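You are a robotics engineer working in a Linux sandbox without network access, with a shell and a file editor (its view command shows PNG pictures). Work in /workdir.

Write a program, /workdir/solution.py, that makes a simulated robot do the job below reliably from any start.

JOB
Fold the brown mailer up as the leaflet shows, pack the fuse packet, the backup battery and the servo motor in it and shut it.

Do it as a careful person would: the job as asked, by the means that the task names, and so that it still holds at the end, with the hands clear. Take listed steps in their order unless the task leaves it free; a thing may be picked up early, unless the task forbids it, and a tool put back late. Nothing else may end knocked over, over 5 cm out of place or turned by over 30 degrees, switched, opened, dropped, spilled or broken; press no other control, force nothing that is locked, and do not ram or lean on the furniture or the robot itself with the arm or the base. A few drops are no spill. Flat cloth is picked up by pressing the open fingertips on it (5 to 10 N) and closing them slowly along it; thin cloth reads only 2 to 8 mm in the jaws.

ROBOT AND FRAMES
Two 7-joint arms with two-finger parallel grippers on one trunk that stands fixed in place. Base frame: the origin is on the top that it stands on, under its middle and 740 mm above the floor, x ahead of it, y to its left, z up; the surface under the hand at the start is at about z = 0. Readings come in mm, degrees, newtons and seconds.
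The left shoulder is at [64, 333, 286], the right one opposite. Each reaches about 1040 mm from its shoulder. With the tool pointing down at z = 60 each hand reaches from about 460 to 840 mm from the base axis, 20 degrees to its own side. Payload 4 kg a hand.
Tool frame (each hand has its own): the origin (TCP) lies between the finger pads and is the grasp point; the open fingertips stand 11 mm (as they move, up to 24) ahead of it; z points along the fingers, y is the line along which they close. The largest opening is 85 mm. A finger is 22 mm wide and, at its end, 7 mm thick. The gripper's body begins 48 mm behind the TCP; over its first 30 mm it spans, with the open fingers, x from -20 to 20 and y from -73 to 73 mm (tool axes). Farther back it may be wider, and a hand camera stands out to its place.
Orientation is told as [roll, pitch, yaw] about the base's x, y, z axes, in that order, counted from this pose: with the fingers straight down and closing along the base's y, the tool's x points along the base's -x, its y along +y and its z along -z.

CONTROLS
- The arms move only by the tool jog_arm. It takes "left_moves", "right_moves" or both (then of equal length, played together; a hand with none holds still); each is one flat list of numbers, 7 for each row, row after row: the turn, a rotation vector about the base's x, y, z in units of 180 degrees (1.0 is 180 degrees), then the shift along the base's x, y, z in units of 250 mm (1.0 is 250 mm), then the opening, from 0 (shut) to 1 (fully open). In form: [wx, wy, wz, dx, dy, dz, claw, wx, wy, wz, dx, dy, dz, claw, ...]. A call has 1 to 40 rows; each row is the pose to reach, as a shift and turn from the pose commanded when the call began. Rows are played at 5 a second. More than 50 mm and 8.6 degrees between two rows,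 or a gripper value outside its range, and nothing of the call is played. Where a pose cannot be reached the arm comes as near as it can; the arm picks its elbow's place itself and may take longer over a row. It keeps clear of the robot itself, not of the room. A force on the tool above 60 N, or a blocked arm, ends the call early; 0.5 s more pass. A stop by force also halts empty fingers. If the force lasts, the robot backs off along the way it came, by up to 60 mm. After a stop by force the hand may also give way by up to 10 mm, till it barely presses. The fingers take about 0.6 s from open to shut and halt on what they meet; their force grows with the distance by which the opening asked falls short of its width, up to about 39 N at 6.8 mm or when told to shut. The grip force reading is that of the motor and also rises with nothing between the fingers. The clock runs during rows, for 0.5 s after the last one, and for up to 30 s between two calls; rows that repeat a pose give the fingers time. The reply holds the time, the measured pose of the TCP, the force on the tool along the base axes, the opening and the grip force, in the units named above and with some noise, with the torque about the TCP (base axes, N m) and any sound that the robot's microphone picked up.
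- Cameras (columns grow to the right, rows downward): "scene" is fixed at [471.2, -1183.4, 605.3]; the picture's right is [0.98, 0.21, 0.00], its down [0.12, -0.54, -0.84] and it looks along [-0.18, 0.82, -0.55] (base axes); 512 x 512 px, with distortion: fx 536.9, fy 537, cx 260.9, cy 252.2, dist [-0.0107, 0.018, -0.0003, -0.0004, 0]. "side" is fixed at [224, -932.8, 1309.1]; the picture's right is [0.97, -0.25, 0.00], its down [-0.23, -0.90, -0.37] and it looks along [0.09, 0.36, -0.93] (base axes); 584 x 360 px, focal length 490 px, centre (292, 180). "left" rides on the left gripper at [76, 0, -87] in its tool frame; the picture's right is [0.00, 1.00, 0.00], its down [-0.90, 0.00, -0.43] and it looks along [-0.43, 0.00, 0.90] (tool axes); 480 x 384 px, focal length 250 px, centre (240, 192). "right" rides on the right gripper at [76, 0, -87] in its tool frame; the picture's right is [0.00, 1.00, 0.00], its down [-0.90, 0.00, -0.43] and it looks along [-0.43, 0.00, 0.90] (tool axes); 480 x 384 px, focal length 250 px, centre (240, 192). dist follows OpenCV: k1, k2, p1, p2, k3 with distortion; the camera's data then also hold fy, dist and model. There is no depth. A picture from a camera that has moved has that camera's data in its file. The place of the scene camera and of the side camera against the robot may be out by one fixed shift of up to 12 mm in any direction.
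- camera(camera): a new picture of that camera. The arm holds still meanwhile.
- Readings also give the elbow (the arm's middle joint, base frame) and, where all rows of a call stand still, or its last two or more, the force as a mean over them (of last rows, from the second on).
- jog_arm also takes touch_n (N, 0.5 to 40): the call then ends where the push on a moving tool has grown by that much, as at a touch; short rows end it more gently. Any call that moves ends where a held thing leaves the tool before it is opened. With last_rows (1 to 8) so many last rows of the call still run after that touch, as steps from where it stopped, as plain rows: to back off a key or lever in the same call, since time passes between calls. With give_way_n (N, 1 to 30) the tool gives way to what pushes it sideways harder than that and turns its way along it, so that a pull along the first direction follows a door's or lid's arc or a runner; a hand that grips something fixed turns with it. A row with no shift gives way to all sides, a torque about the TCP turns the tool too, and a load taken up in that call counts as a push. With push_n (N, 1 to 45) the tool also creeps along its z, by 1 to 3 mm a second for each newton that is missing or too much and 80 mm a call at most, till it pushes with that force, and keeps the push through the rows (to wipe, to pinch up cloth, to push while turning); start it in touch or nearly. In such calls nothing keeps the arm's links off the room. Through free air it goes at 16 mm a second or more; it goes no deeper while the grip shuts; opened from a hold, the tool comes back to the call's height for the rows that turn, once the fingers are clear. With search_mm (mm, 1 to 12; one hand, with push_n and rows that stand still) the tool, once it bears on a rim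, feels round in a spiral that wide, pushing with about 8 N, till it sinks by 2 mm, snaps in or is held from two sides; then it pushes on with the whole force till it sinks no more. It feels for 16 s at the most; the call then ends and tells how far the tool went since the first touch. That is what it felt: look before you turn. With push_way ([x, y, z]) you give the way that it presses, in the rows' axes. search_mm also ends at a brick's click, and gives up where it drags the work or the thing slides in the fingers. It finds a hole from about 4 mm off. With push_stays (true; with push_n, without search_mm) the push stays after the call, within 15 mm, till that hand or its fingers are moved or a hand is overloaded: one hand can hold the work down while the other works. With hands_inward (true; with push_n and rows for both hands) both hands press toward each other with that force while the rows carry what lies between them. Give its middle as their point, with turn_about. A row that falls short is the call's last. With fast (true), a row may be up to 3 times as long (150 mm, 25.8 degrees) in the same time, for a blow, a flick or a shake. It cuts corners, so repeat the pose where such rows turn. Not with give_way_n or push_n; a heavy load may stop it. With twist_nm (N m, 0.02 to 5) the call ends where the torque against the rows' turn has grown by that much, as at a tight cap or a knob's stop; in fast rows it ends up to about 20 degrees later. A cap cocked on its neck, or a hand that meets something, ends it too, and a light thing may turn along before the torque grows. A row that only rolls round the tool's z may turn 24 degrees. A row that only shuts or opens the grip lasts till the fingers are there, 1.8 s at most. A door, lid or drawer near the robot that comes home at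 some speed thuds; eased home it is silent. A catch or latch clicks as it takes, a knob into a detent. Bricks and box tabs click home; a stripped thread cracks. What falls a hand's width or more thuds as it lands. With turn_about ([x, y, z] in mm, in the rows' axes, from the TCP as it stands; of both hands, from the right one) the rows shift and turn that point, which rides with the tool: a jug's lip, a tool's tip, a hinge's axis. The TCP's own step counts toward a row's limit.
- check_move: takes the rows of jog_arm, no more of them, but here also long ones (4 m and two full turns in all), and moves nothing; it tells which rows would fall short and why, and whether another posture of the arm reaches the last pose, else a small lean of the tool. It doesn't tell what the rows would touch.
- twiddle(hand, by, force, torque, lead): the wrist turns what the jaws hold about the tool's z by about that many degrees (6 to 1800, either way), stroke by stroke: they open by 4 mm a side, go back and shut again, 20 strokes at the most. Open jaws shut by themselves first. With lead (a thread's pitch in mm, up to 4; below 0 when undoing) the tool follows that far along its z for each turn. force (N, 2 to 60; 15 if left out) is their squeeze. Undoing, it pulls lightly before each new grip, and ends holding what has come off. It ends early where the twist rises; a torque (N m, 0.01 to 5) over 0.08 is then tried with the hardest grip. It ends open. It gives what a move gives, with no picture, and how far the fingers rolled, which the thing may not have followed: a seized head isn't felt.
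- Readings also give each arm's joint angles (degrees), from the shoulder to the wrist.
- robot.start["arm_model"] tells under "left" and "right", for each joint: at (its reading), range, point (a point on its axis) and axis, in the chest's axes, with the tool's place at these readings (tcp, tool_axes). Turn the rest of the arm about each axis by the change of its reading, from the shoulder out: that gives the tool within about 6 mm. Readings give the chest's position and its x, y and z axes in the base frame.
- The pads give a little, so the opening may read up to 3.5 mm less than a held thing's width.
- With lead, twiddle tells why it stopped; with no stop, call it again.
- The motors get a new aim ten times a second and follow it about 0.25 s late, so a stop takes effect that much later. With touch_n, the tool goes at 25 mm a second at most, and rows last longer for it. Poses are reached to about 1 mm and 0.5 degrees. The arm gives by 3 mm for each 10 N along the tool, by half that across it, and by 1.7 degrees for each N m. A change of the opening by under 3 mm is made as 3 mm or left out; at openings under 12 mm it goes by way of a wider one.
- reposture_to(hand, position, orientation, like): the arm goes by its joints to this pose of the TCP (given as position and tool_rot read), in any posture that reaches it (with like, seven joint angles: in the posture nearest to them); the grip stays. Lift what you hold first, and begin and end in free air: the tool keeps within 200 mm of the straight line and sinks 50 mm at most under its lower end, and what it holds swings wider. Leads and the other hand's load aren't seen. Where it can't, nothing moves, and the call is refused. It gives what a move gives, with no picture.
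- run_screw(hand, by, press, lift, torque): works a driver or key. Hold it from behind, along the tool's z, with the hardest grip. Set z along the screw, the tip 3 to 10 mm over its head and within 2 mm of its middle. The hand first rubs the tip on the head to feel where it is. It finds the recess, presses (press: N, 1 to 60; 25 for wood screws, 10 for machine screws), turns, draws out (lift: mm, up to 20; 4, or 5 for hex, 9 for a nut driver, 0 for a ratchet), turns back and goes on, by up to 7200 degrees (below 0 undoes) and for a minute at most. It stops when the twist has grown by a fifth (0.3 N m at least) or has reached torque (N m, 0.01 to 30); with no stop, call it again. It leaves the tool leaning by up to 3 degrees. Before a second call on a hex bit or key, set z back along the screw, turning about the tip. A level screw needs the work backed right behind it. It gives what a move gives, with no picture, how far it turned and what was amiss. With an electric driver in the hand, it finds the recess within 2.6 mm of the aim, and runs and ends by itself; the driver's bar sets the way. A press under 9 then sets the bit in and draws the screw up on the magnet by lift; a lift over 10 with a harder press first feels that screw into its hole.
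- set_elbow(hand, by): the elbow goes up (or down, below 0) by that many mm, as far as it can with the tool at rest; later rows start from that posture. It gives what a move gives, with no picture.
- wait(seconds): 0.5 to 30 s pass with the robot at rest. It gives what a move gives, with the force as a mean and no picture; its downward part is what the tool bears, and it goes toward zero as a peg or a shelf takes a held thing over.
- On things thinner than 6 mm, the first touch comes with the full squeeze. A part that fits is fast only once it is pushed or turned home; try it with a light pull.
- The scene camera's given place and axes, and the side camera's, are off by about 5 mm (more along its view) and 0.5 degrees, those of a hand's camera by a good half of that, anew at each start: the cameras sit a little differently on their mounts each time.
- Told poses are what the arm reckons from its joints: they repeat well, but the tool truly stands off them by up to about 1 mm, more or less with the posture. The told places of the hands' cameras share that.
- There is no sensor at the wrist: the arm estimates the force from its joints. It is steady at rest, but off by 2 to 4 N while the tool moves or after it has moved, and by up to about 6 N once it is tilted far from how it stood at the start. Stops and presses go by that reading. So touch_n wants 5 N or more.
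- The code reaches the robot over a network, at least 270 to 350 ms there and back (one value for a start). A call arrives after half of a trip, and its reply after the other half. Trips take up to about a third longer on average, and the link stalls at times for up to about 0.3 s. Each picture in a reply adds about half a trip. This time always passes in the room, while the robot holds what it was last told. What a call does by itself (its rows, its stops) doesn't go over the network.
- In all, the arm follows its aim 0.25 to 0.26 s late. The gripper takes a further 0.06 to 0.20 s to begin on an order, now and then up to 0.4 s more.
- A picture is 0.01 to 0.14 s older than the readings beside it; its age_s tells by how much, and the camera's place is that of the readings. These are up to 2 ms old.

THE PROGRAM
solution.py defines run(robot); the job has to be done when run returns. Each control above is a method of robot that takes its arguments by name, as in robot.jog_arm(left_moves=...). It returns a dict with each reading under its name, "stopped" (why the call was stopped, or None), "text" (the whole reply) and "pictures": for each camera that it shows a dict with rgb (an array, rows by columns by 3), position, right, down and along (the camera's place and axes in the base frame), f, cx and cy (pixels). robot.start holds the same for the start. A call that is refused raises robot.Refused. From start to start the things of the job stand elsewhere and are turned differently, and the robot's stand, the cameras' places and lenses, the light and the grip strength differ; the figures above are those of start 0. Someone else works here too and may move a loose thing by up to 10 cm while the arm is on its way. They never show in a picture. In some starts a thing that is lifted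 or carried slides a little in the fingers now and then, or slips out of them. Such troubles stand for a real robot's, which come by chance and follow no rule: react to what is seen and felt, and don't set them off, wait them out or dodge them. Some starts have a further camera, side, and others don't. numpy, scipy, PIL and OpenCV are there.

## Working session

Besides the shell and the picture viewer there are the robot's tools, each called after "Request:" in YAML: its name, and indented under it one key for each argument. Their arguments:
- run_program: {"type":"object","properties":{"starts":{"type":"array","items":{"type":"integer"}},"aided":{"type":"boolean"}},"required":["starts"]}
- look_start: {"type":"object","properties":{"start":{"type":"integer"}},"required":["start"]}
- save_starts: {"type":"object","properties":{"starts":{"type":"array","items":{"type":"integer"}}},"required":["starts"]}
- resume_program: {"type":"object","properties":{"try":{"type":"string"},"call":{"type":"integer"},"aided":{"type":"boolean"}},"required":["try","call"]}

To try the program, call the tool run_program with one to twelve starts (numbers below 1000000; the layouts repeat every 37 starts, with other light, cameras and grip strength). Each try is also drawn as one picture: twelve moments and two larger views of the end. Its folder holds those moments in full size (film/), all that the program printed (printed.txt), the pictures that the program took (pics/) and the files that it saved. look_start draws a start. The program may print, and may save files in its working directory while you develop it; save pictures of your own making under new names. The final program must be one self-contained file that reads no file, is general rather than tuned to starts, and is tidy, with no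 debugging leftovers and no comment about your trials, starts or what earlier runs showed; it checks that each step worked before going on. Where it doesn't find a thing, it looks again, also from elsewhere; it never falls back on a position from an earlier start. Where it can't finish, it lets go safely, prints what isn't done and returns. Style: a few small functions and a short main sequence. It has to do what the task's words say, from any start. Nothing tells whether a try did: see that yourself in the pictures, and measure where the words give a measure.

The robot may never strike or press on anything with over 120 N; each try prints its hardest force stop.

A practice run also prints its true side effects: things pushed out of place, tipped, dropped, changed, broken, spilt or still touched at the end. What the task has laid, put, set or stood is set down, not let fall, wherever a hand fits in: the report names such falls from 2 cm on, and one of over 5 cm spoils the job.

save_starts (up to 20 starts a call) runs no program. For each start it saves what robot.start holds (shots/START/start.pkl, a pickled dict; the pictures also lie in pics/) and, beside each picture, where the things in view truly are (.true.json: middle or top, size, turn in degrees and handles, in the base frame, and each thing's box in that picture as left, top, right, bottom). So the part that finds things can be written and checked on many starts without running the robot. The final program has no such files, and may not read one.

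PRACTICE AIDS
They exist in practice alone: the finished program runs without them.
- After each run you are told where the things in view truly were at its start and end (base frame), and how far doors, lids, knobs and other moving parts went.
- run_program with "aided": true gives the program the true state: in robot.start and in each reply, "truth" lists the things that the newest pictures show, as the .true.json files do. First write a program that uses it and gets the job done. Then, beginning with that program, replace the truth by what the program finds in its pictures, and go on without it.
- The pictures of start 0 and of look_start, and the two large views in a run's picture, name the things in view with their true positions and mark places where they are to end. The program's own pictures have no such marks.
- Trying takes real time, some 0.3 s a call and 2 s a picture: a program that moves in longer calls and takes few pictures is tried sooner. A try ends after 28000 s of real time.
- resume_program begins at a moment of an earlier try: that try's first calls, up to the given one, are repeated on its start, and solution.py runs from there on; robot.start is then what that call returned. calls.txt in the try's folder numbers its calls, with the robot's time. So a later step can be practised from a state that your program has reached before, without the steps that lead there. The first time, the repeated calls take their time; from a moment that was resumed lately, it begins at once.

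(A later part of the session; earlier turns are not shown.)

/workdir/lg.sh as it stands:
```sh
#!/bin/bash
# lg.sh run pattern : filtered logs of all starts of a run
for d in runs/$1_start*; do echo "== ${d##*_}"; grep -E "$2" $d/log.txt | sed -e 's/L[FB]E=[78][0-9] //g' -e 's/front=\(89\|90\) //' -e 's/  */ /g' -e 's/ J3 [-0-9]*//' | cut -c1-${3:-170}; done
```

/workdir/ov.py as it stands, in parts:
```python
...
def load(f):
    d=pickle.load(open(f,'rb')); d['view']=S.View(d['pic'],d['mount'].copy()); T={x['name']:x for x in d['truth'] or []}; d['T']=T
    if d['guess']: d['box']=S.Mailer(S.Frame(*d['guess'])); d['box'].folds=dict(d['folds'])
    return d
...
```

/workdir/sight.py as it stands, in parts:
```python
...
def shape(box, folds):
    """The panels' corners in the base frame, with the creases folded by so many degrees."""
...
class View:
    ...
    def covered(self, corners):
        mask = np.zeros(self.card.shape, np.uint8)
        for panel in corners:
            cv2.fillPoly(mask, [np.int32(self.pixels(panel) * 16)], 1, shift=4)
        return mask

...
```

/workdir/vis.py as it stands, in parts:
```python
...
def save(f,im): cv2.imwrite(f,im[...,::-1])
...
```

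Request:
run_program:
  starts: [43,44,45,46,47,48]
  aided: true

```text
start 43: the program ran to its end; ended at 754 s after 319 calls; force stops 0; side effects: none; picture: runs/073_start43/film.png
truly, at the start (base frame, mm): brown mailer middle [333.0, -456.0, 2.0], turned -7.0 degrees; fuse packet middle [598.0, -399.0, 9.0], turned 108.0 degrees; brown mailer inside top [333.0, -452.0, 3.0], turned -7.0 degrees; backup battery middle [469.0, -615.0, 9.0], turned 35.0 degrees; servo motor middle [371.0, -680.0, 9.0], turned 15.0 degrees; brown mailer right front ear middle [442.0, -558.0, 2.0], turned to -0.0 degrees (shut 90.0, open 0.0); brown mailer front wall middle [323.0, -545.0, 2.0], turned to 0.0 degrees (shut 90.0, open 0.0); brown mailer right outer wall middle [462.0, -472.0, 2.0], turned to -0.0 degrees (shut 90.0, open 0.0); brown mailer right wall top middle [497.0, -476.0, 2.0], turned to 0.0 degrees (shut 90.0, open 0.0); brown mailer right inner wall middle [531.0, -480.0, 2.0], turned to 0.0 degrees (shut 90.0, open 0.0); brown mailer tuck flap middle [363.0, -198.0, 2.0], turned to -0.0 degrees (shut 90.0, open 0.0); leaflet middle [596.0, -141.0, 133.0], turned -42.0 degrees; brown mailer right back ear middle [463.0, -383.0, 2.0], turned to 0.0 degrees (shut 90.0, open 0.0); pink cloth middle [146.0, -24.0, 17.0], its own corners [[87.0, -79.0, 1.0], [165.0, -61.0, 1.0], [229.0, 74.0, 1.0], [116.0, 59.0, 6.0]], 26% lying open; brown mailer lid middle [354.0, -281.0, 2.0], turned to -0.0 degrees (shut 90.0, open 0.0); brown mailer left front ear middle [203.0, -529.0, 2.0], turned to -0.0 degrees (shut 90.0, open 0.0)
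truly, at the end (base frame, mm): brown mailer middle [404.0, -301.0, 2.0], turned -47.0 degrees; fuse packet middle [367.0, -263.0, 12.0], turned 43.0 degrees; backup battery middle [441.0, -341.0, 12.0], turned 42.0 degrees; servo motor middle [396.0, -307.0, 12.0], turned 42.0 degrees; pink cloth middle [146.0, -24.0, 17.0], its own corners [[87.0, -79.0, 1.0], [165.0, -61.0, 1.0], [229.0, 74.0, 1.0], [116.0, 59.0, 6.0]], 26% lying open; brown mailer right wall top middle [469.0, -371.0, 65.0], turned to 83.6 degrees (shut 90.0, open 0.0); brown mailer right front ear middle [445.0, -393.0, 32.0], turned to 89.5 degrees (shut 90.0, open 0.0); brown mailer right lid wing middle [463.0, -364.0, 39.0], turned to 90.7 degrees (shut 90.0, open 0.0); brown mailer lid middle [404.0, -300.0, 62.0], turned to 91.1 degrees (shut 90.0, open 0.0); brown mailer right outer wall middle [471.0, -373.0, 33.0], turned to 89.6 degrees (shut 90.0, open 0.0); brown mailer front wall middle [361.0, -340.0, 33.0], turned to 89.2 degrees (shut 90.0, open 0.0); brown mailer tuck flap middle [364.0, -338.0, 32.0], turned to 88.5 degrees (shut 90.0, open 0.0); brown mailer left wall top middle [340.0, -230.0, 64.0], turned to 92.5 degrees (shut 90.0, open 0.0); brown mailer right back ear middle [492.0, -349.0, 31.0], turned to 89.5 degrees (shut 90.0, open 0.0); blue cloth middle [-11.0, -152.0, 23.0], its own corners [[-11.0, -145.0, 1.0], [40.0, -192.0, 1.0], [78.0, -187.0, 3.0], [-72.0, -102.0, 16.0]], 18% lying open; brown mailer left outer wall middle [338.0, -228.0, 33.0], turned to 89.6 degrees (shut 90.0, open 0.0)
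truly, parts that move: brown mailer right front ear turns from 90 (shut) to 0 (open) degrees: -0 at the start, -26.4 to 151.2 on the way, 89.5 at the end; brown mailer front wall turns from 90 (shut) to 0 (open) degrees: 0 at the start, 0 to 145.9 on the way, 89.2 at the end; brown mailer right outer wall turns from 90 (shut) to 0 (open) degrees: -0 at the start, -0 to 90.4 on the way, 89.6 at the end; brown mailer right wall top turns from 90 (shut) to 0 (open) degrees: 0 at the start, -0.1 to 86.1 on the way, 83.6 at the end; brown mailer right inner wall turns from 90 (shut) to 0 (open) degrees: 0 at the start, 0 to 126.8 on the way, 95.7 at the end; brown mailer tuck flap turns from 90 (shut) to 0 (open) degrees: -0 at the start, -0 to 140.6 on the way, 88.5 at the end; brown mailer right back ear turns from 90 (shut) to 0 (open) degrees: 0 at the start, -37.2 to 145 on the way, 89.5 at the end; brown mailer lid turns from 90 (shut) to 0 (open) degrees: -0 at the start, -12.7 to 91.2 on the way, 91.1 at the end

start 44: the program ran to its end; ended at 714 s after 297 calls; force stops 0; side effects: none; picture: runs/073_start44/film.png
truly, at the start (base frame, mm): brown mailer middle [287.0, -407.0, 2.0], turned -14.0 degrees; fuse packet middle [589.0, -367.0, 9.0], turned -142.0 degrees; brown mailer inside top [288.0, -403.0, 3.0], turned -14.0 degrees; backup battery middle [448.0, -605.0, 9.0], turned -85.0 degrees; servo motor middle [533.0, -546.0, 9.0], turned 15.0 degrees; leaflet middle [505.0, -83.0, 133.0], turned -42.0 degrees; brown mailer right front ear middle [382.0, -521.0, 2.0], turned to -0.0 degrees (shut 90.0, open 0.0); brown mailer right inner wall middle [480.0, -455.0, 2.0], turned to 0.0 degrees (shut 90.0, open 0.0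); brown mailer right wall top middle [447.0, -447.0, 2.0], turned to 0.0 degrees (shut 90.0, open 0.0); brown mailer right outer wall middle [413.0, -438.0, 2.0], turned to -0.0 degrees (shut 90.0, open 0.0); brown mailer front wall middle [265.0, -493.0, 2.0], turned to 0.0 degrees (shut 90.0, open 0.0); brown mailer right back ear middle [425.0, -351.0, 2.0], turned to 0.0 degrees (shut 90.0, open 0.0); model arm forearm middle [820.0, -670.0, 213.0], turned to -0.0 degrees (shut -15.0, open 95.0); model arm hand middle [820.0, -682.0, 270.0], turned to -0.0 degrees (shut -15.0, open 90.0); model arm upper link middle [820.0, -660.0, 129.0], turned to -0.0 degrees (shut -15.0, open 55.0); brown mailer tuck flap middle [349.0, -155.0, 2.0], turned to -0.0 degrees (shut 90.0, open 0.0)
truly, at the end (base frame, mm): brown mailer middle [406.0, -307.0, 2.0], turned -49.0 degrees; fuse packet middle [372.0, -267.0, 12.0], turned -139.0 degrees; brown mailer inside top [409.0, -304.0, 3.0], turned -49.0 degrees; backup battery middle [441.0, -347.0, 12.0], turned -139.0 degrees; servo motor middle [398.0, -313.0, 12.0], turned 40.0 degrees; pink cloth middle [146.0, -24.0, 17.0], its own corners [[87.0, -79.0, 1.0], [165.0, -61.0, 1.0], [229.0, 74.0, 1.0], [116.0, 59.0, 6.0]], 26% lying open; brown mailer right wall top middle [468.0, -379.0, 65.0], turned to 85.0 degrees (shut 90.0, open 0.0); brown mailer right lid wing middle [462.0, -371.0, 39.0], turned to 94.2 degrees (shut 90.0, open 0.0); brown mailer lid middle [406.0, -307.0, 62.0], turned to 91.2 degrees (shut 90.0, open 0.0); brown mailer right inner wall middle [466.0, -376.0, 34.0], turned to 94.3 degrees (shut 90.0, open 0.0); brown mailer right outer wall middle [470.0, -382.0, 33.0], turned to 89.6 degrees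 (shut 90.0, open 0.0); brown mailer front wall middle [362.0, -345.0, 33.0], turned to 89.2 degrees (shut 90.0, open 0.0); brown mailer tuck flap middle [365.0, -343.0, 32.0], turned to 88.4 degrees (shut 90.0, open 0.0); brown mailer left wall top middle [344.0, -235.0, 64.0], turned to 93.1 degrees (shut 90.0, open 0.0); brown mailer right back ear middle [492.0, -359.0, 31.0], turned to 89.5 degrees (shut 90.0, open 0.0); blue cloth middle [-11.0, -152.0, 23.0], its own corners [[-11.0, -145.0, 1.0], [40.0, -192.0, 1.0], [78.0, -187.0, 3.0], [-72.0, -102.0, 16.0]], 18% lying open
truly, parts that move: brown mailer right front ear turns from 90 (shut) to 0 (open) degrees: -0 at the start, -21.8 to 151.1 on the way, 89.5 at the end; brown mailer right inner wall turns from 90 (shut) to 0 (open) degrees: 0 at the start, 0 to 126.5 on the way, 94.3 at the end; brown mailer right wall top turns from 90 (shut) to 0 (open) degrees: 0 at the start, -0.1 to 89.6 on the way, 85 at the end; brown mailer right outer wall turns from 90 (shut) to 0 (open) degrees: -0 at the start, -0 to 90.4 on the way, 89.6 at the end; brown mailer front wall turns from 90 (shut) to 0 (open) degrees: 0 at the start, 0 to 144.3 on the way, 89.2 at the end; brown mailer right back ear turns from 90 (shut) to 0 (open) degrees: 0 at the start, -40.7 to 146.1 on the way, 89.5 at the end; model arm forearm turns from -15 (shut) to 95 (open) degrees: -0 at the start, -0 to -0 on the way, -0 at the end; model arm hand turns from -15 (shut) to 90 (open) degrees: -0 at the start, -0 to -0 on the way, -0 at the end

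start 45: the program ran to its end; ended at 773 s after 317 calls; force stops 0; side effects: none; picture: runs/073_start45/film.png
truly, at the start (base frame, mm): brown mailer middle [239.0, -465.0, 2.0], turned -50.0 degrees; fuse packet middle [456.0, -642.0, 9.0], turned -134.0 degrees; brown mailer inside top [242.0, -462.0, 3.0], turned -50.0 degrees; backup battery middle [614.0, -422.0, 9.0], turned 25.0 degrees; servo motor middle [533.0, -494.0, 9.0], turned -96.0 degrees; brown mailer right back ear middle [383.0, -502.0, 2.0], turned to 0.0 degrees (shut 90.0, open 0.0); brown mailer right lid wing middle [445.0, -437.0, 2.0], turned to 0.0 degrees (shut 90.0, open 0.0); pink cloth middle [146.0, -24.0, 17.0], its own corners [[87.0, -79.0, 1.0], [165.0, -61.0, 1.0], [229.0, 74.0, 1.0], [116.0, 59.0, 6.0]], 26% lying open; brown mailer right outer wall middle [322.0, -565.0, 2.0], turned to -0.0 degrees (shut 90.0, open 0.0); brown mailer right wall top middle [344.0, -592.0, 2.0], turned to 0.0 degrees (shut 90.0, open 0.0); brown mailer back wall middle [307.0, -408.0, 2.0], turned to -0.0 degrees (shut 90.0, open 0.0); brown mailer right inner wall middle [366.0, -618.0, 2.0], turned to 0.0 degrees (shut 90.0, open 0.0); brown mailer lid middle [375.0, -352.0, 2.0], turned to -0.0 degrees (shut 90.0, open 0.0); brown mailer left lid wing middle [305.0, -267.0, 2.0], turned to 0.0 degrees (shut 90.0, open 0.0); brown mailer right front ear middle [248.0, -614.0, 2.0], turned to -0.0 degrees (shut 90.0, open 0.0); leaflet middle [640.0, -208.0, 133.0], turned -42.0 degrees
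truly, at the end (base frame, mm): brown mailer middle [413.0, -299.0, 2.0], turned -49.0 degrees; fuse packet middle [378.0, -261.0, 12.0], turned -139.0 degrees; brown mailer inside top [416.0, -297.0, 3.0], turned -49.0 degrees; backup battery middle [451.0, -339.0, 12.0], turned 42.0 degrees; servo motor middle [422.0, -297.0, 12.0], turned -139.0 degrees; pink cloth middle [146.0, -24.0, 17.0], its own corners [[87.0, -79.0, 1.0], [165.0, -61.0, 1.0], [229.0, 74.0, 1.0], [116.0, 59.0, 6.0]], 26% lying open; brown mailer right wall top middle [476.0, -371.0, 65.0], turned to 87.8 degrees (shut 90.0, open 0.0); brown mailer right front ear middle [452.0, -392.0, 32.0], turned to 89.5 degrees (shut 90.0, open 0.0); brown mailer right lid wing middle [471.0, -363.0, 39.0], turned to 92.6 degrees (shut 90.0, open 0.0); brown mailer lid middle [414.0, -299.0, 62.0], turned to 91.1 degrees (shut 90.0, open 0.0); brown mailer front wall middle [370.0, -338.0, 33.0], turned to 89.2 degrees (shut 90.0, open 0.0); brown mailer right outer wall middle [479.0, -373.0, 33.0], turned to 89.6 degrees (shut 90.0, open 0.0); brown mailer right inner wall middle [474.0, -368.0, 34.0], turned to 91.5 degrees (shut 90.0, open 0.0); brown mailer tuck flap middle [372.0, -336.0, 32.0], turned to 88.5 degrees (shut 90.0, open 0.0); brown mailer left wall top middle [350.0, -228.0, 64.0], turned to 91.8 degrees (shut 90.0, open 0.0); brown mailer right back ear middle [500.0, -350.0, 31.0], turned to 89.5 degrees (shut 90.0, open 0.0)
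truly, parts that move: brown mailer right back ear turns from 90 (shut) to 0 (open) degrees: 0 at the start, -32.4 to 145.1 on the way, 89.5 at the end; brown mailer right lid wing turns from 90 (shut) to 0 (open) degrees: 0 at the start, -1 to 168.8 on the way, 92.6 at the end; brown mailer right outer wall turns from 90 (shut) to 0 (open) degrees: -0 at the start, -0 to 90.4 on the way, 89.6 at the end; brown mailer right wall top turns from 90 (shut) to 0 (open) degrees: 0 at the start, 0 to 89.8 on the way, 87.8 at the end; brown mailer back wall turns from 90 (shut) to 0 (open) degrees: -0 at the start, -0.3 to 149.3 on the way, 91.2 at the end; brown mailer right inner wall turns from 90 (shut) to 0 (open) degrees: 0 at the start, 0 to 127 on the way, 91.5 at the end; brown mailer lid turns from 90 (shut) to 0 (open) degrees: -0 at the start, -10.7 to 91.2 on the way, 91.1 at the end; brown mailer left lid wing turns from 90 (shut) to 0 (open) degrees: 0 at the start, -17.9 to 169.4 on the way, 95 at the end

start 46: the program ran to its end; ended at 418 s after 151 calls; force stops 0; side effects: screen cloth was pushed out of place; picture: runs/073_start46/film.png
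truly, at the start (base frame, mm): brown mailer middle [307.0, -325.0, 2.0], turned 74.0 degrees; fuse packet middle [594.0, -437.0, 9.0], turned -83.0 degrees; brown mailer inside top [303.0, -324.0, 3.0], turned 74.0 degrees; backup battery middle [504.0, -503.0, 9.0], turned -132.0 degrees; servo motor middle [550.0, -596.0, 9.0], turned -3.0 degrees; leaflet middle [593.0, -135.0, 133.0], turned -45.0 degrees; brown mailer left front ear middle [358.0, -465.0, 2.0], turned to 0.0 degrees (shut 90.0, open 0.0); brown mailer left inner wall middle [253.0, -517.0, 2.0], turned to 0.0 degrees (shut 90.0, open 0.0); brown mailer right inner wall middle [361.0, -134.0, 2.0], turned to 0.0 degrees (shut 90.0, open 0.0); brown mailer left wall top middle [262.0, -484.0, 2.0], turned to 0.0 degrees (shut 90.0, open 0.0); brown mailer left outer wall middle [271.0, -450.0, 2.0], turned to -0.0 degrees (shut 90.0, open 0.0); model arm hand middle [820.0, -682.0, 270.0], turned to -0.0 degrees (shut -15.0, open 90.0); brown mailer right wall top middle [352.0, -167.0, 2.0], turned to 0.0 degrees (shut 90.0, open 0.0); brown mailer right front ear middle [424.0, -233.0, 2.0], turned to 0.0 degrees (shut 90.0, open 0.0); model arm forearm middle [820.0, -670.0, 213.0], turned to -0.0 degrees (shut -15.0, open 95.0); brown mailer right outer wall middle [342.0, -200.0, 2.0], turned to -0.0 degrees (shut 90.0, open 0.0)
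truly, at the end (base frame, mm): brown mailer middle [272.0, -456.0, 2.0], turned -71.0 degrees; fuse packet middle [646.0, -487.0, 9.0], turned -135.0 degrees; brown mailer inside top [276.0, -455.0, 3.0], turned -71.0 degrees; backup battery middle [485.0, -648.0, 9.0], turned -135.0 degrees; servo motor middle [550.0, -596.0, 9.0], turned -3.0 degrees; pink cloth middle [146.0, -24.0, 16.0], its own corners [[88.0, -79.0, 1.0], [165.0, -56.0, 1.0], [229.0, 74.0, 1.0], [116.0, 60.0, 6.0]], 26% lying open; brown mailer right back ear middle [394.0, -542.0, 2.0], turned to 0.8 degrees (shut 90.0, open 0.0); brown mailer right front ear middle [250.0, -591.0, 31.0], turned to -12.7 degrees (shut 90.0, open 0.0); brown mailer back wall middle [356.0, -427.0, 2.0], turned to -0.0 degrees (shut 90.0, open 0.0); brown mailer front wall middle [216.0, -475.0, 33.0], turned to 86.9 degrees (shut 90.0, open 0.0); brown mailer right outer wall middle [314.0, -579.0, 2.0], turned to 0.0 degrees (shut 90.0, open 0.0); brown mailer right lid wing middle [475.0, -503.0, 2.0], turned to 0.4 degrees (shut 90.0, open 0.0); brown mailer right wall top middle [325.0, -612.0, 2.0], turned to -0.0 degrees (shut 90.0, open 0.0); brown mailer lid middle [439.0, -399.0, 2.0], turned to 0.1 degrees (shut 90.0, open 0.0); brown mailer right inner wall middle [337.0, -645.0, 2.0], turned to -0.0 degrees (shut 90.0, open 0.0); brown mailer left inner wall middle [208.0, -268.0, 2.0], turned to -0.0 degrees (shut 90.0, open 0.0)
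truly, parts that move: brown mailer left front ear turns from 90 (shut) to 0 (open) degrees: 0 at the start, -27.9 to 0 on the way, -12.7 at the end; brown mailer left inner wall turns from 90 (shut) to 0 (open) degrees: 0 at the start, 0 to 0 on the way, -0 at the end; brown mailer right inner wall turns from 90 (shut) to 0 (open) degrees: 0 at the start, 0 to 0 on the way, -0 at the end; brown mailer left wall top turns from 90 (shut) to 0 (open) degrees: 0 at the start, 0 to 1.2 on the way, 1.2 at the end; brown mailer left outer wall turns from 90 (shut) to 0 (open) degrees: -0 at the start, -0.1 to -0 on the way, 0 at the end; model arm hand turns from -15 (shut) to 90 (open) degrees: -0 at the start, -0 to -0 on the way, -0 at the end; brown mailer right wall top turns from 90 (shut) to 0 (open) degrees: 0 at the start, 0 to 0 on the way, -0 at the end; brown mailer right front ear turns from 90 (shut) to 0 (open) degrees: 0 at the start, -12.9 to 0 on the way, -12.7 at the end
Not done: raising the back wall, and what follows (it would not stay)

start 47: the program ran to its end; ended at 860 s after 353 calls; force stops 0; side effects: none; picture: runs/073_start47/film.png
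truly, at the start (base frame, mm): brown mailer middle [251.0, -466.0, 2.0], turned -28.0 degrees; fuse packet middle [499.0, -439.0, 9.0], turned 71.0 degrees; brown mailer inside top [253.0, -462.0, 3.0], turned -28.0 degrees; backup battery middle [648.0, -387.0, 9.0], turned 158.0 degrees; servo motor middle [553.0, -514.0, 9.0], turned -109.0 degrees; leaflet middle [546.0, -113.0, 133.0], turned -42.0 degrees; brown mailer right inner wall middle [427.0, -559.0, 2.0], turned to 0.0 degrees (shut 90.0, open 0.0); brown mailer right wall top middle [397.0, -543.0, 2.0], turned to 0.0 degrees (shut 90.0, open 0.0); brown mailer right outer wall middle [366.0, -527.0, 2.0], turned to -0.0 degrees (shut 90.0, open 0.0); brown mailer right back ear middle [399.0, -445.0, 2.0], turned to 0.0 degrees (shut 90.0, open 0.0); brown mailer right front ear middle [317.0, -600.0, 2.0], turned to -0.0 degrees (shut 90.0, open 0.0); brown mailer tuck flap middle [374.0, -236.0, 2.0], turned to -0.0 degrees (shut 90.0, open 0.0); pink cloth middle [146.0, -24.0, 17.0], its own corners [[87.0, -79.0, 1.0], [165.0, -61.0, 1.0], [229.0, 74.0, 1.0], [116.0, 59.0, 6.0]], 26% lying open; brown mailer right lid wing middle [432.0, -362.0, 2.0], turned to 0.0 degrees (shut 90.0, open 0.0); brown mailer left lid wing middle [237.0, -258.0, 2.0], turned to 0.0 degrees (shut 90.0, open 0.0); brown mailer back wall middle [293.0, -387.0, 2.0], turned to -0.0 degrees (shut 90.0, open 0.0)
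truly, at the end (base frame, mm): brown mailer middle [410.0, -298.0, 2.0], turned -50.0 degrees; fuse packet middle [376.0, -258.0, 12.0], turned 40.0 degrees; brown mailer inside top [413.0, -296.0, 3.0], turned -50.0 degrees; backup battery middle [445.0, -338.0, 12.0], turned 40.0 degrees; servo motor middle [419.0, -294.0, 12.0], turned -140.0 degrees; pink cloth middle [146.0, -24.0, 17.0], its own corners [[87.0, -79.0, 1.0], [165.0, -61.0, 1.0], [229.0, 74.0, 1.0], [116.0, 59.0, 6.0]], 26% lying open; brown mailer right wall top middle [471.0, -371.0, 65.0], turned to 83.0 degrees (shut 90.0, open 0.0); brown mailer right front ear middle [446.0, -392.0, 32.0], turned to 89.5 degrees (shut 90.0, open 0.0); brown mailer right lid wing middle [465.0, -363.0, 39.0], turned to 94.6 degrees (shut 90.0, open 0.0); brown mailer right inner wall middle [469.0, -368.0, 34.0], turned to 96.3 degrees (shut 90.0, open 0.0); brown mailer right outer wall middle [473.0, -374.0, 33.0], turned to 89.6 degrees (shut 90.0, open 0.0); brown mailer lid middle [411.0, -298.0, 62.0], turned to 91.1 degrees (shut 90.0, open 0.0); brown mailer front wall middle [366.0, -335.0, 33.0], turned to 89.2 degrees (shut 90.0, open 0.0); brown mailer tuck flap middle [368.0, -333.0, 32.0], turned to 88.5 degrees (shut 90.0, open 0.0); brown mailer left wall top middle [350.0, -225.0, 65.0], turned to 89.6 degrees (shut 90.0, open 0.0); brown mailer right back ear middle [495.0, -351.0, 31.0], turned to 89.5 degrees (shut 90.0, open 0.0)
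truly, parts that move: brown mailer right inner wall turns from 90 (shut) to 0 (open) degrees: 0 at the start, 0 to 127.3 on the way, 96.3 at the end; brown mailer right wall top turns from 90 (shut) to 0 (open) degrees: 0 at the start, -0.1 to 85.9 on the way, 83 at the end; brown mailer right outer wall turns from 90 (shut) to 0 (open) degrees: -0 at the start, -0 to 90.4 on the way, 89.6 at the end; brown mailer right back ear turns from 90 (shut) to 0 (open) degrees: 0 at the start, -38.6 to 145.6 on the way, 89.5 at the end; brown mailer right front ear turns from 90 (shut) to 0 (open) degrees: -0 at the start, -25.3 to 151.5 on the way, 89.5 at the end; brown mailer tuck flap turns from 90 (shut) to 0 (open) degrees: -0 at the start, -0.3 to 138.5 on the way, 88.5 at the end; brown mailer right lid wing turns from 90 (shut) to 0 (open) degrees: 0 at the start, -0.6 to 172 on the way, 94.6 at the end; brown mailer left lid wing turns from 90 (shut) to 0 (open) degrees: 0 at the start, -8.7 to 169 on the way, 95.1 at the end

start 48: the program ran to its end; ended at 773 s after 308 calls; force stops 0; side effects: none; picture: runs/073_start48/film.png
truly, at the start (base frame, mm): brown mailer middle [296.0, -397.0, 2.0], turned -71.0 degrees; fuse packet middle [491.0, -528.0, 9.0], turned 133.0 degrees; brown mailer inside top [300.0, -395.0, 3.0], turned -71.0 degrees; backup battery middle [599.0, -529.0, 9.0], turned 61.0 degrees; servo motor middle [491.0, -674.0, 9.0], turned -51.0 degrees; leaflet middle [564.0, -120.0, 133.0], turned -41.0 degrees; brown mailer right inner wall middle [362.0, -585.0, 2.0], turned to 0.0 degrees (shut 90.0, open 0.0); brown mailer right wall top middle [351.0, -552.0, 2.0], turned to 0.0 degrees (shut 90.0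, open 0.0); brown mailer right back ear middle [419.0, -481.0, 2.0], turned to 0.0 degrees (shut 90.0, open 0.0); brown mailer right outer wall middle [339.0, -519.0, 2.0], turned to -0.0 degrees (shut 90.0, open 0.0); brown mailer right lid wing middle [500.0, -442.0, 2.0], turned to 0.0 degrees (shut 90.0, open 0.0); brown mailer right front ear middle [253.0, -539.0, 2.0], turned to -0.0 degrees (shut 90.0, open 0.0); brown mailer left lid wing middle [426.0, -234.0, 2.0], turned to 0.0 degrees (shut 90.0, open 0.0); brown mailer back wall middle [380.0, -367.0, 2.0], turned to -0.0 degrees (shut 90.0, open 0.0); brown mailer lid middle [463.0, -338.0, 2.0], turned to -0.0 degrees (shut 90.0, open 0.0); brown mailer left back ear middle [339.0, -254.0, 2.0], turned to 0.0 degrees (shut 90.0, open 0.0)
truly, at the end (base frame, mm): brown mailer middle [420.0, -299.0, 2.0], turned -47.0 degrees; fuse packet middle [383.0, -261.0, 12.0], turned 44.0 degrees; brown mailer inside top [422.0, -297.0, 3.0], turned -47.0 degrees; backup battery middle [457.0, -339.0, 12.0], turned 44.0 degrees; servo motor middle [429.0, -295.0, 12.0], turned -136.0 degrees; pink cloth middle [181.0, -59.0, 17.0], its own corners [[122.0, -114.0, 1.0], [200.0, -96.0, 1.0], [264.0, 38.0, 1.0], [152.0, 24.0, 6.0]], 26% lying open; brown mailer right wall top middle [485.0, -369.0, 65.0], turned to 83.6 degrees (shut 90.0, open 0.0); brown mailer right front ear middle [461.0, -391.0, 32.0], turned to 89.5 degrees (shut 90.0, open 0.0); brown mailer front wall middle [377.0, -339.0, 33.0], turned to 89.2 degrees (shut 90.0, open 0.0); brown mailer lid middle [420.0, -299.0, 62.0], turned to 91.1 degrees (shut 90.0, open 0.0); brown mailer right lid wing middle [479.0, -361.0, 39.0], turned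 to 93.1 degrees (shut 90.0, open 0.0); brown mailer tuck flap middle [380.0, -337.0, 32.0], turned to 88.5 degrees (shut 90.0, open 0.0); brown mailer right inner wall middle [482.0, -366.0, 34.0], turned to 95.7 degrees (shut 90.0, open 0.0); brown mailer right outer wall middle [487.0, -371.0, 33.0], turned to 89.6 degrees (shut 90.0, open 0.0); brown mailer left wall top middle [354.0, -230.0, 64.0], turned to 94.2 degrees (shut 90.0, open 0.0); blue cloth middle [24.0, -187.0, 23.0], its own corners [[24.0, -181.0, 1.0], [75.0, -227.0, 1.0], [113.0, -222.0, 3.0], [-37.0, -138.0, 16.0]], 18% lying open
truly, parts that move: brown mailer right inner wall turns from 90 (shut) to 0 (open) degrees: 0 at the start, 0 to 126.3 on the way, 95.7 at the end; brown mailer right wall top turns from 90 (shut) to 0 (open) degrees: 0 at the start, -0.1 to 89.2 on the way, 83.6 at the end; brown mailer right back ear turns from 90 (shut) to 0 (open) degrees: 0 at the start, -38.2 to 143.8 on the way, 89.5 at the end; brown mailer right outer wall turns from 90 (shut) to 0 (open) degrees: -0 at the start, -0 to 90.4 on the way, 89.6 at the end; brown mailer right lid wing turns from 90 (shut) to 0 (open) degrees: 0 at the start, -0.5 to 167.9 on the way, 93.1 at the end; brown mailer right front ear turns from 90 (shut) to 0 (open) degrees: -0 at the start, -11.6 to 151.7 on the way, 89.5 at the end; brown mailer left lid wing turns from 90 (shut) to 0 (open) degrees: 0 at the start, -17.3 to 172 on the way, 98.2 at the end; brown mailer back wall turns from 90 (shut) to 0 (open) degrees: -0 at the start, -0 to 150.7 on the way, 91.2 at the end
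```

```bash
cd /workdir; cp steps.py old/steps_073.py; ./lg.sh 073 'AGAIN|TROUBLE|latched|leant|left the tool|stopped| lid lid' 150 | grep -v -E 'changed by as much' | sed -e 's/[LR][FB]E=90 //g' -e 's/RIW=[0-9]* ROW=90 RWT=[0-9]* | l/| l/' -e 's/; the commanded.*//'; grep -H -E 'inspect' runs/073*/log.txt | sed -E 's/runs.073_start//; s/.log.txt//; s/\|.*//' | awk '{s=$0; sub(/.*err\[/,"",s); sub(/\].*/,"",s); split(s,a," "); sh=$0; sub(/.*share=/,"",sh); if (sqrt(a[1]*a[1]+a[2]*a[2])>7 || sh+0<.64) print}' | cut -c1-130; python3 -c "
from PIL import Image; im=Image.open('runs/073_start44/film.png'); print(im.size); im.thumbnail((1100,1100)); im.save('v/a.png')"
```

```text
== start43
#158 t377 latched err[-1.3 1.9 -0.4] clicks=0 | back=83 RIW=108 ROW=90 RWT=72 | r [94 33 21] F[-9 14 41] gap 9.6 o[-63 -56 38]
#192 t458 latched err[-0.1 2.2 -1.3] clicks=4 | LIW=92 LOW=90 LWT=89 | l [-95 29 17] F[ 2 10 43] gap 
#264 t618 AGAIN what=folding the tuck | LIW=86 LLW=-4 LOW=90 LWT=93 RIW=95 RLW=94 ROW=90 RWT=84 tuck=68
#307 t739 lid lid=90 | back=91 lid=91 RIW=96 RLW=91 ROW=90 RWT=84 tuck=88
== start44
 #145 jog_arm ['stopped in row 16 (right hand): the held thing left the tool
#150 t374 latched err[-0.5 0. -0. ] clicks=2 | back=83 RIW=97 ROW=90 RWT=83 | r [95 31 19] F[-7 10 40] gap 10.1 o[-63 -57 38]
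#184 t455 latched err[ 0. -0.4 -0.5] clicks=4 | LIW=89 LOW=90 LWT=92 | l [-95 30 17] F[ 4 11 41] gap 
#285 t697 lid lid=90 | back=91 lid=91 RIW=94 RLW=94 ROW=90 RWT=85 tuck=88
== start45
#156 t385 latched err[-1.2 0.2 -0.3] clicks=2 | back=83 RIW=96 ROW=90 RWT=84 | r [94 32 18] F[-11 8 42] gap 9.9 o[-64 -56 39]
#190 t469 latched err[-1.4 2.7 -1.6] tilt 1 clicks=4 | LIW=93 LOW=90 LWT=88 | l [-96 30 17] F[ 9 8 42
#262 t634 AGAIN what=folding the tuck | LIW=87 LLW=-6 LOW=90 LWT=93 RIW=91 RLW=94 ROW=90 RWT=88 tuck=68
#305 t755 lid lid=90 | back=91 lid=91 RIW=92 RLW=93 ROW=90 RWT=88 tuck=88
== start46
#73 t197 AGAIN what=raising the back wall | front=87 LFE=-13 RFE=-13
#95 t263 AGAIN what=raising the back wall | front=87 LFE=-13 RFE=-13
#117 t330 AGAIN what=raising the back wall | front=87 LFE=-13 RFE=-13
#139 t398 AGAIN what=raising the back wall | front=87 LFE=-13 RFE=-13
== start47
#157 t389 latched err[-1.6 2.7 -0. ] clicks=0 | back=83 RIW=109 ROW=90 RWT=71 | r [94 32 22] F[-6 10 41] gap 9.7 o[-63 -56 38]
#191 t470 latched err[-0.4 2.9 -2.1] clicks=4 | LIW=95 LOW=90 LWT=85 | l [-95 29 18] F[-1 10 43] gap 
#263 t628 AGAIN what=folding the tuck | LIW=87 LOW=90 LWT=92 RIW=95 RLW=96 ROW=90 RWT=84 tuck=64
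#277 t669 AGAIN what=folding the tuck | LIW=89 LOW=90 LWT=91 RIW=95 RLW=96 ROW=90 RWT=84 tuck=68
#291 t710 AGAIN what=folding the tuck | LIW=89 LOW=90 LWT=90 RIW=95 RLW=95 ROW=90 RWT=84 tuck=69
#341 t843 lid lid=90 | back=91 lid=91 RIW=96 RLW=95 ROW=90 RWT=83 tuck=88
== start48
#35 t100 AGAIN what=raising the front wall | front=16
#146 t391 latched err[-0.7 1.8 0.2] clicks=2 | back=83 RIW=99 ROW=90 RWT=82 | r [94 31 19] F[-8 12 42] gap 9.5 o[-63 -57 38]
 #169 jog_arm ['stopped in row 4 (left hand): the held thing left the tool
#181 t473 latched err[ 0.5 -1.3 0.8] clicks=4 | LIW=86 LOW=90 LWT=95 | l [-94 29 16] F[ 4 10 41] gap 
#253 t637 AGAIN what=folding the tuck | LIW=85 LLW=-5 LOW=90 LWT=94 RIW=95 RLW=94 ROW=90 RWT=84 tuck=68
#296 t756 lid lid=90 | back=91 lid=91 RIW=96 RLW=93 ROW=90 RWT=84 tuck=88
43:#175 t410 inspect err[-6.4  3.   0. ] share=0.82 left wall=2.84 left inner wall=-9.3 
43:#277 t658 inspect err[-1.4 -1.8 -1.4] share=0.57 tuck=77.46 
43:#291 t690 inspect err[ 4.4 -8.8 -0.2] share=0.68 left wing=89.69 
44:#255 t616 inspect err[-0.5 -1.3 -1.3] share=0.58 tuck=60.0 
45:#275 t672 inspect err[-0.9 -5.8  0.5] share=0.63 tuck=78.32 
46:#117 t330 inspect err[ 1.7  2.2 -1.2] share=0.54 back=1.67 lid=-15.61 
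46:#119 t333 inspect err[ 1.7 -0.8 -0.3] share=0.61 front=86.54 
46:#139 t398 inspect err[ 2.2  1.3 -0.6] share=0.57 back=0.11 lid=-7.79 
47:#262 t625 inspect err[-0.8 -2.8 -0.8] share=0.62 tuck=25.08 
47:#276 t666 inspect err[-1.8 -2.1 -0.5] share=0.62 tuck=25.39 
47:#290 t708 inspect err[-1.1 -2.4 -1.5] share=0.61 tuck=25.25 
47:#304 t749 inspect err[-0.6 -6.4  0.5] share=0.61 tuck=78.99 
48:#266 t676 inspect err[-0.9 -4.7 -0.3] share=0.61 tuck=77.31 
48:#280 t707 inspect err[ 4.2 -6.2  0.4] share=0.76 left wing=104.21 
(1280, 1000)
```

View /workdir/v/a.png

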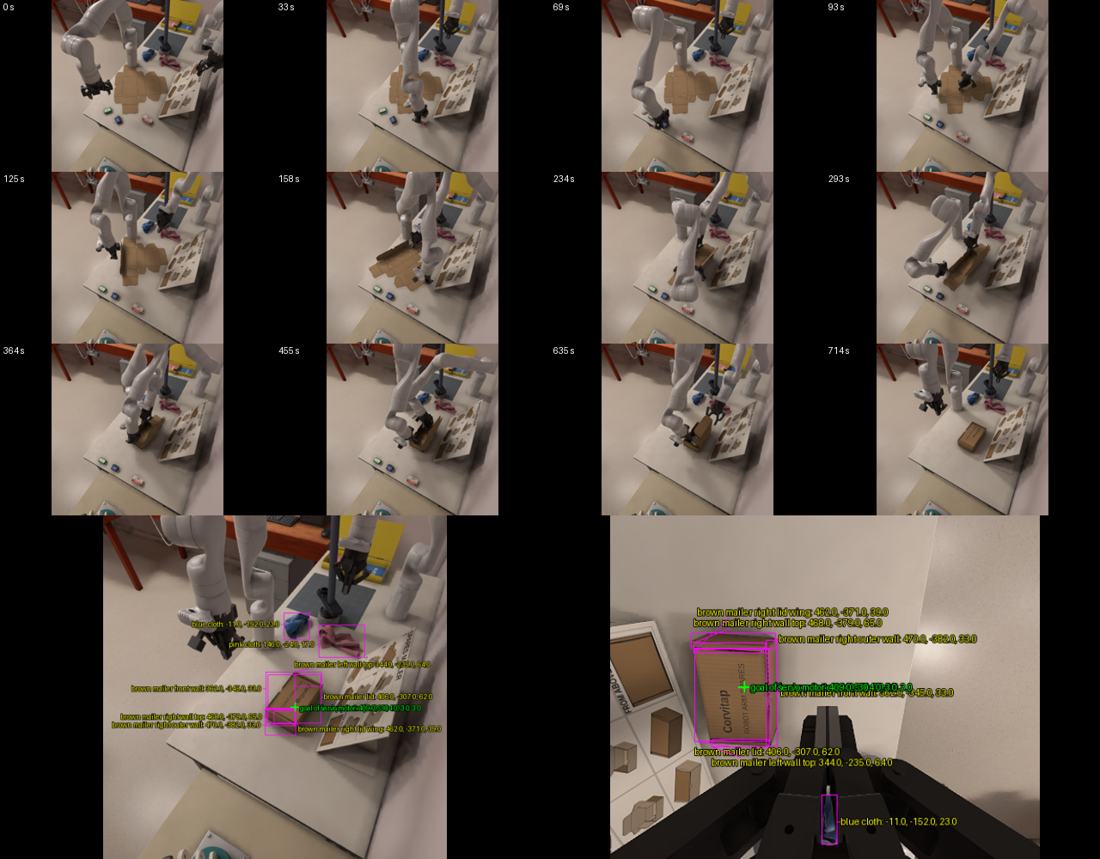

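```bash
cd /workdir; python3 ov.py v/a.png 3 0.45 runs/073_start47/v262.pkl runs/073_start43/v263.pkl runs/073_start45/v261.pkl runs/073_start43/v291.pkl runs/073_start48/v280.pkl runs/073_start44/v242.pkl 2>&1 | tail -1; grep -h 'wing=' runs/073*/log.txt | cut -c1-80; awk '{k=$1; sub("#","",k); if (k+0>=18 && k+0<=50) print}' runs/073_start48/log.txt | cut -c1-160
```

```text
FileNotFoundError: [Errno 2] No such file or directory: 'runs/073_start44/v242.pkl'
#248 t572 inspect err[-2.3 -0.3  0.3] share=0.87 right wing=96.0 | back=90 front
#291 t690 inspect err[ 4.4 -8.8 -0.2] share=0.68 left wing=89.69 | back=90 front
#240 t571 inspect err[-1.8  0.2  0.6] share=0.91 right wing=96.0 | back=90 front
#269 t647 inspect err[1.3 1.9 0.1] share=0.77 left wing=103.01 | back=90 front=9
#246 t586 inspect err[-2.6 -1.   0.5] share=0.75 right wing=96.0 | back=90 front
#289 t704 inspect err[ 2.  -3.1  0.1] share=0.76 left wing=87.57 | back=90 front
#247 t582 inspect err[-2.8 -2.7  0.1] share=0.89 right wing=96.0 | back=90 front
#318 t779 inspect err[ 5.  -1.8  0.2] share=0.83 left wing=88.41 | back=90 front
#237 t591 inspect err[-1.8 -1.5  0.5] share=0.93 right wing=96.0 | back=90 front
#280 t707 inspect err[ 4.2 -6.2  0.4] share=0.76 left wing=104.21 | back=90 fron
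#20 t47 locate err[-3.7 -2.2  0. ] name=fuse packet score=0.71
#20 t47 locate err[-1.  -2.4  4. ] name=backup battery score=0.52
#20 t47 locate err[-7.1 -0.6  0. ] name=servo motor score=0.8
#22 t52 inspect err[ 1.1 -2.8 -0.5] share=0.84 | 
#28 t70 edge err[ 3.1 -0.3  0.5]  |  | r [  73 -119    1] F[  2 -18   5] gap 0.0 J3 27 o[26 36  4]
#29 t75 lifted err[ 3.1 -0.3  0.5]  | front=16 | r [ 70 -75  55] F[-2 -2  1] gap 0.0 J3 33
#31 t89 over err[ 2.8 -1.3  0.5]  | front=16
#35 t100 inspect err[ 1.2 -3.  -0.2] share=0.83 front=25.01 | front=16
#35 t100 AGAIN what=raising the front wall | front=16
#37 t101 inspect err[ 1.5 -3.  -0.2] share=0.84 front=22.43 | front=16
#43 t120 edge err[ 2.2 -1.2  0.8]  | front=16 | r [  73 -117    2] F[  0 -18   4] gap 0.0 J3 21 o[27 37  5]
#44 t125 lifted err[ 2.2 -1.2  0.8]  | front=84 | r [ 70 -65  54] F[-1 -5 -1] gap 0.0 J3 26
#46 t139 over err[ 3.1 -1.5  0.8]  | front=140 LFE=-12 RFE=-12
#50 t150 inspect err[ 0.4 -2.8 -0.3] share=0.88 front=81.58 | front=83
```

```bash
cd /workdir; python3 ov.py v/a.png 3 0.45 runs/073_start47/v262.pkl runs/073_start43/v263.pkl runs/073_start45/v261.pkl runs/073_start43/v291.pkl runs/073_start48/v280.pkl runs/073_start44/v240.pkl 2>&1 | tail -1
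```

```text
(no output)
```

View /workdir/v/a.png

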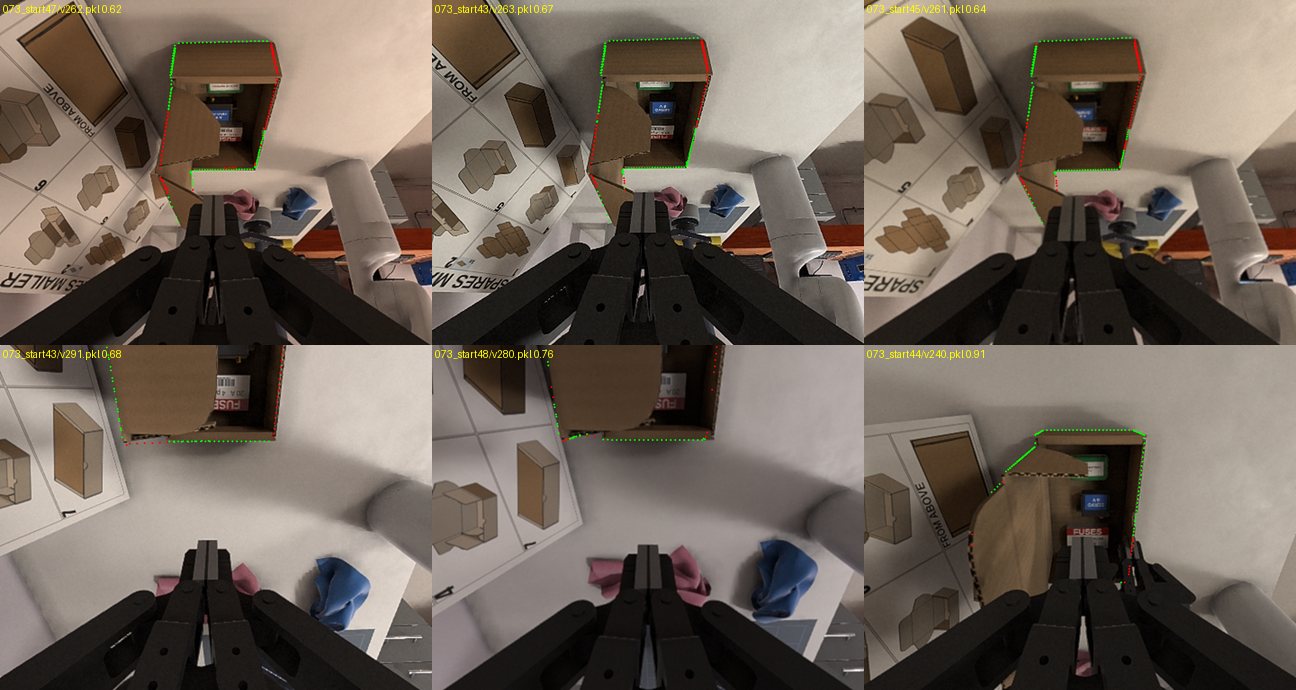

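```bash
cd /workdir; cat > t5.py <<'E'
import ov, glob, numpy as np, solution as S
for f in sorted(glob.glob('runs/073_start*/v*.pkl')):
    d=ov.load(f)
    if not d['guess'] or not d['creases'] or not any(k in d['creases'][0] for k in ('tuck','wing','ear')): continue
    v=d['view']; box=d['box']
    for c in d['creases']:
        cov=lambda a:int((v.votes*v.covered(S.shape(box,{**box.folds,c:a}))).sum())
        print(f[14:-4],c,cov(box.folds[c])-cov(0), end='; ')
    if 'left wing' in c: print()
E
python3 t5.py; for d in runs/07[23]*; do echo $d $(grep -c ' sight ' $d/log.txt) $(grep -c ' gripped ' $d/log.txt) $(grep -c ' set ' $d/log.txt) $(grep -E ' (gripped|set) ' $d/log.txt | grep -o 'gap=[0-9.]*' | tr -d 'gap=' | tr '\n' ' ') ; done; grep -h ' sight ' runs/07[23]*/log.txt | sed -E 's/.*err\[([^]]*)\].*name=([a-z]*).*score=([0-9.]*).*/\1 \2 \3/' | awk '{k=$4; a=sqrt($1*$1+$2*$2); if(a>m[k])m[k]=a; y=$3<0?-$3:$3; if(y>my[k])my[k]=y; if(ms[k]==""||$5<ms[k])ms[k]=$5} END{for(k in m)print k,m[k],my[k],ms[k]}'; grep -h ' locate ' runs/07[23]*/log.txt | sed -E 's/.*name=([a-z]*).*score=([0-9.]*).*/\1 \2/' | sort -k2 -n | head -8
```

```text
43/v121 left front ear 243; 43/v121 left back ear 838; 43/v134 right front ear 379; 43/v134 right back ear 799; 43/v248 right wing 2053; 43/v263 tuck 625; 43/v277 tuck 741; 43/v291 left wing 1275; 
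44/v112 left front ear 412; 44/v112 left back ear 525; 44/v125 right front ear 350; 44/v125 right back ear 911; 44/v240 right wing 2194; 44/v255 tuck 354; 44/v269 left wing 1732; 
45/v119 left front ear 413; 45/v119 left back ear 409; 45/v132 right front ear 342; 45/v132 right back ear 882; 45/v246 right wing 2061; 45/v261 tuck 629; 45/v275 tuck 641; 45/v289 left wing 1649; 
47/v120 left front ear 417; 47/v120 left back ear 688; 47/v133 right front ear 426; 47/v133 right back ear 626; 47/v247 right wing 1518; 47/v262 tuck 343; 47/v276 tuck 349; 47/v290 tuck 431; 47/v304 tuck 501; 47/v318 left wing 1439; 
48/v109 left front ear 191; 48/v109 left back ear 689; 48/v122 right front ear 473; 48/v122 right back ear 546; 48/v237 right wing 1816; 48/v252 tuck 324; 48/v266 tuck 476; 48/v280 left wing 1539; 
runs/072_start37 7 6 6 36.0 36.0 32.8 23.6 36.0 36.0 36.0 36.0 33.2 32.8 36.0 36.0
runs/072_start38 6 6 6 36.1 36.1 33.1 33.1 36.3 36.3 36.1 36.1 32.9 32.9 36.1 36.1
runs/072_start39 6 6 6 36.0 36.0 32.9 32.9 36.4 36.4 36.0 36.0 32.9 32.9 36.0 36.0
runs/072_start40 6 6 6 36.0 36.0 32.6 32.6 36.0 36.0 36.0 36.0 33.3 33.3 36.4 36.0
runs/072_start41 6 6 6 36.0 36.0 33.2 33.2 36.0 36.0 36.0 36.0 32.8 32.8 36.0 36.0
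runs/072_start42 5 5 5 36.0 36.0 32.8 22.9 36.0 36.0 33.1 33.1 36.0 36.0
runs/073_start43 8 7 6 36.0 36.0 22.8 32.9 32.9 36.0 36.0 36.0 36.0 33.1 32.9 36.0 36.0
runs/073_start44 6 6 6 35.9 35.9 32.8 32.8 35.9 35.9 35.9 35.9 32.8 32.8 35.9 35.9
runs/073_start45 6 6 6 36.0 36.0 32.8 32.8 36.0 36.0 36.0 36.0 32.8 32.8 36.0 36.0
runs/073_start46 2 2 2 36.0 36.0 32.8 32.8
runs/073_start47 6 6 6 35.9 35.9 33.2 33.2 35.9 35.9 35.9 35.9 32.7 32.7 35.9 35.9
runs/073_start48 4 4 4 36.0 36.0 36.0 36.0 32.8 32.8 36.0 36.0
servo 17.9254 3. 0.65
backup 4.18688 2 0.73
fuse 2.92746 1. 0.64
backup 0
backup 0
backup 0
backup 0.27
backup 0.33
backup 0.38
backup 0.47
backup 0.48
```

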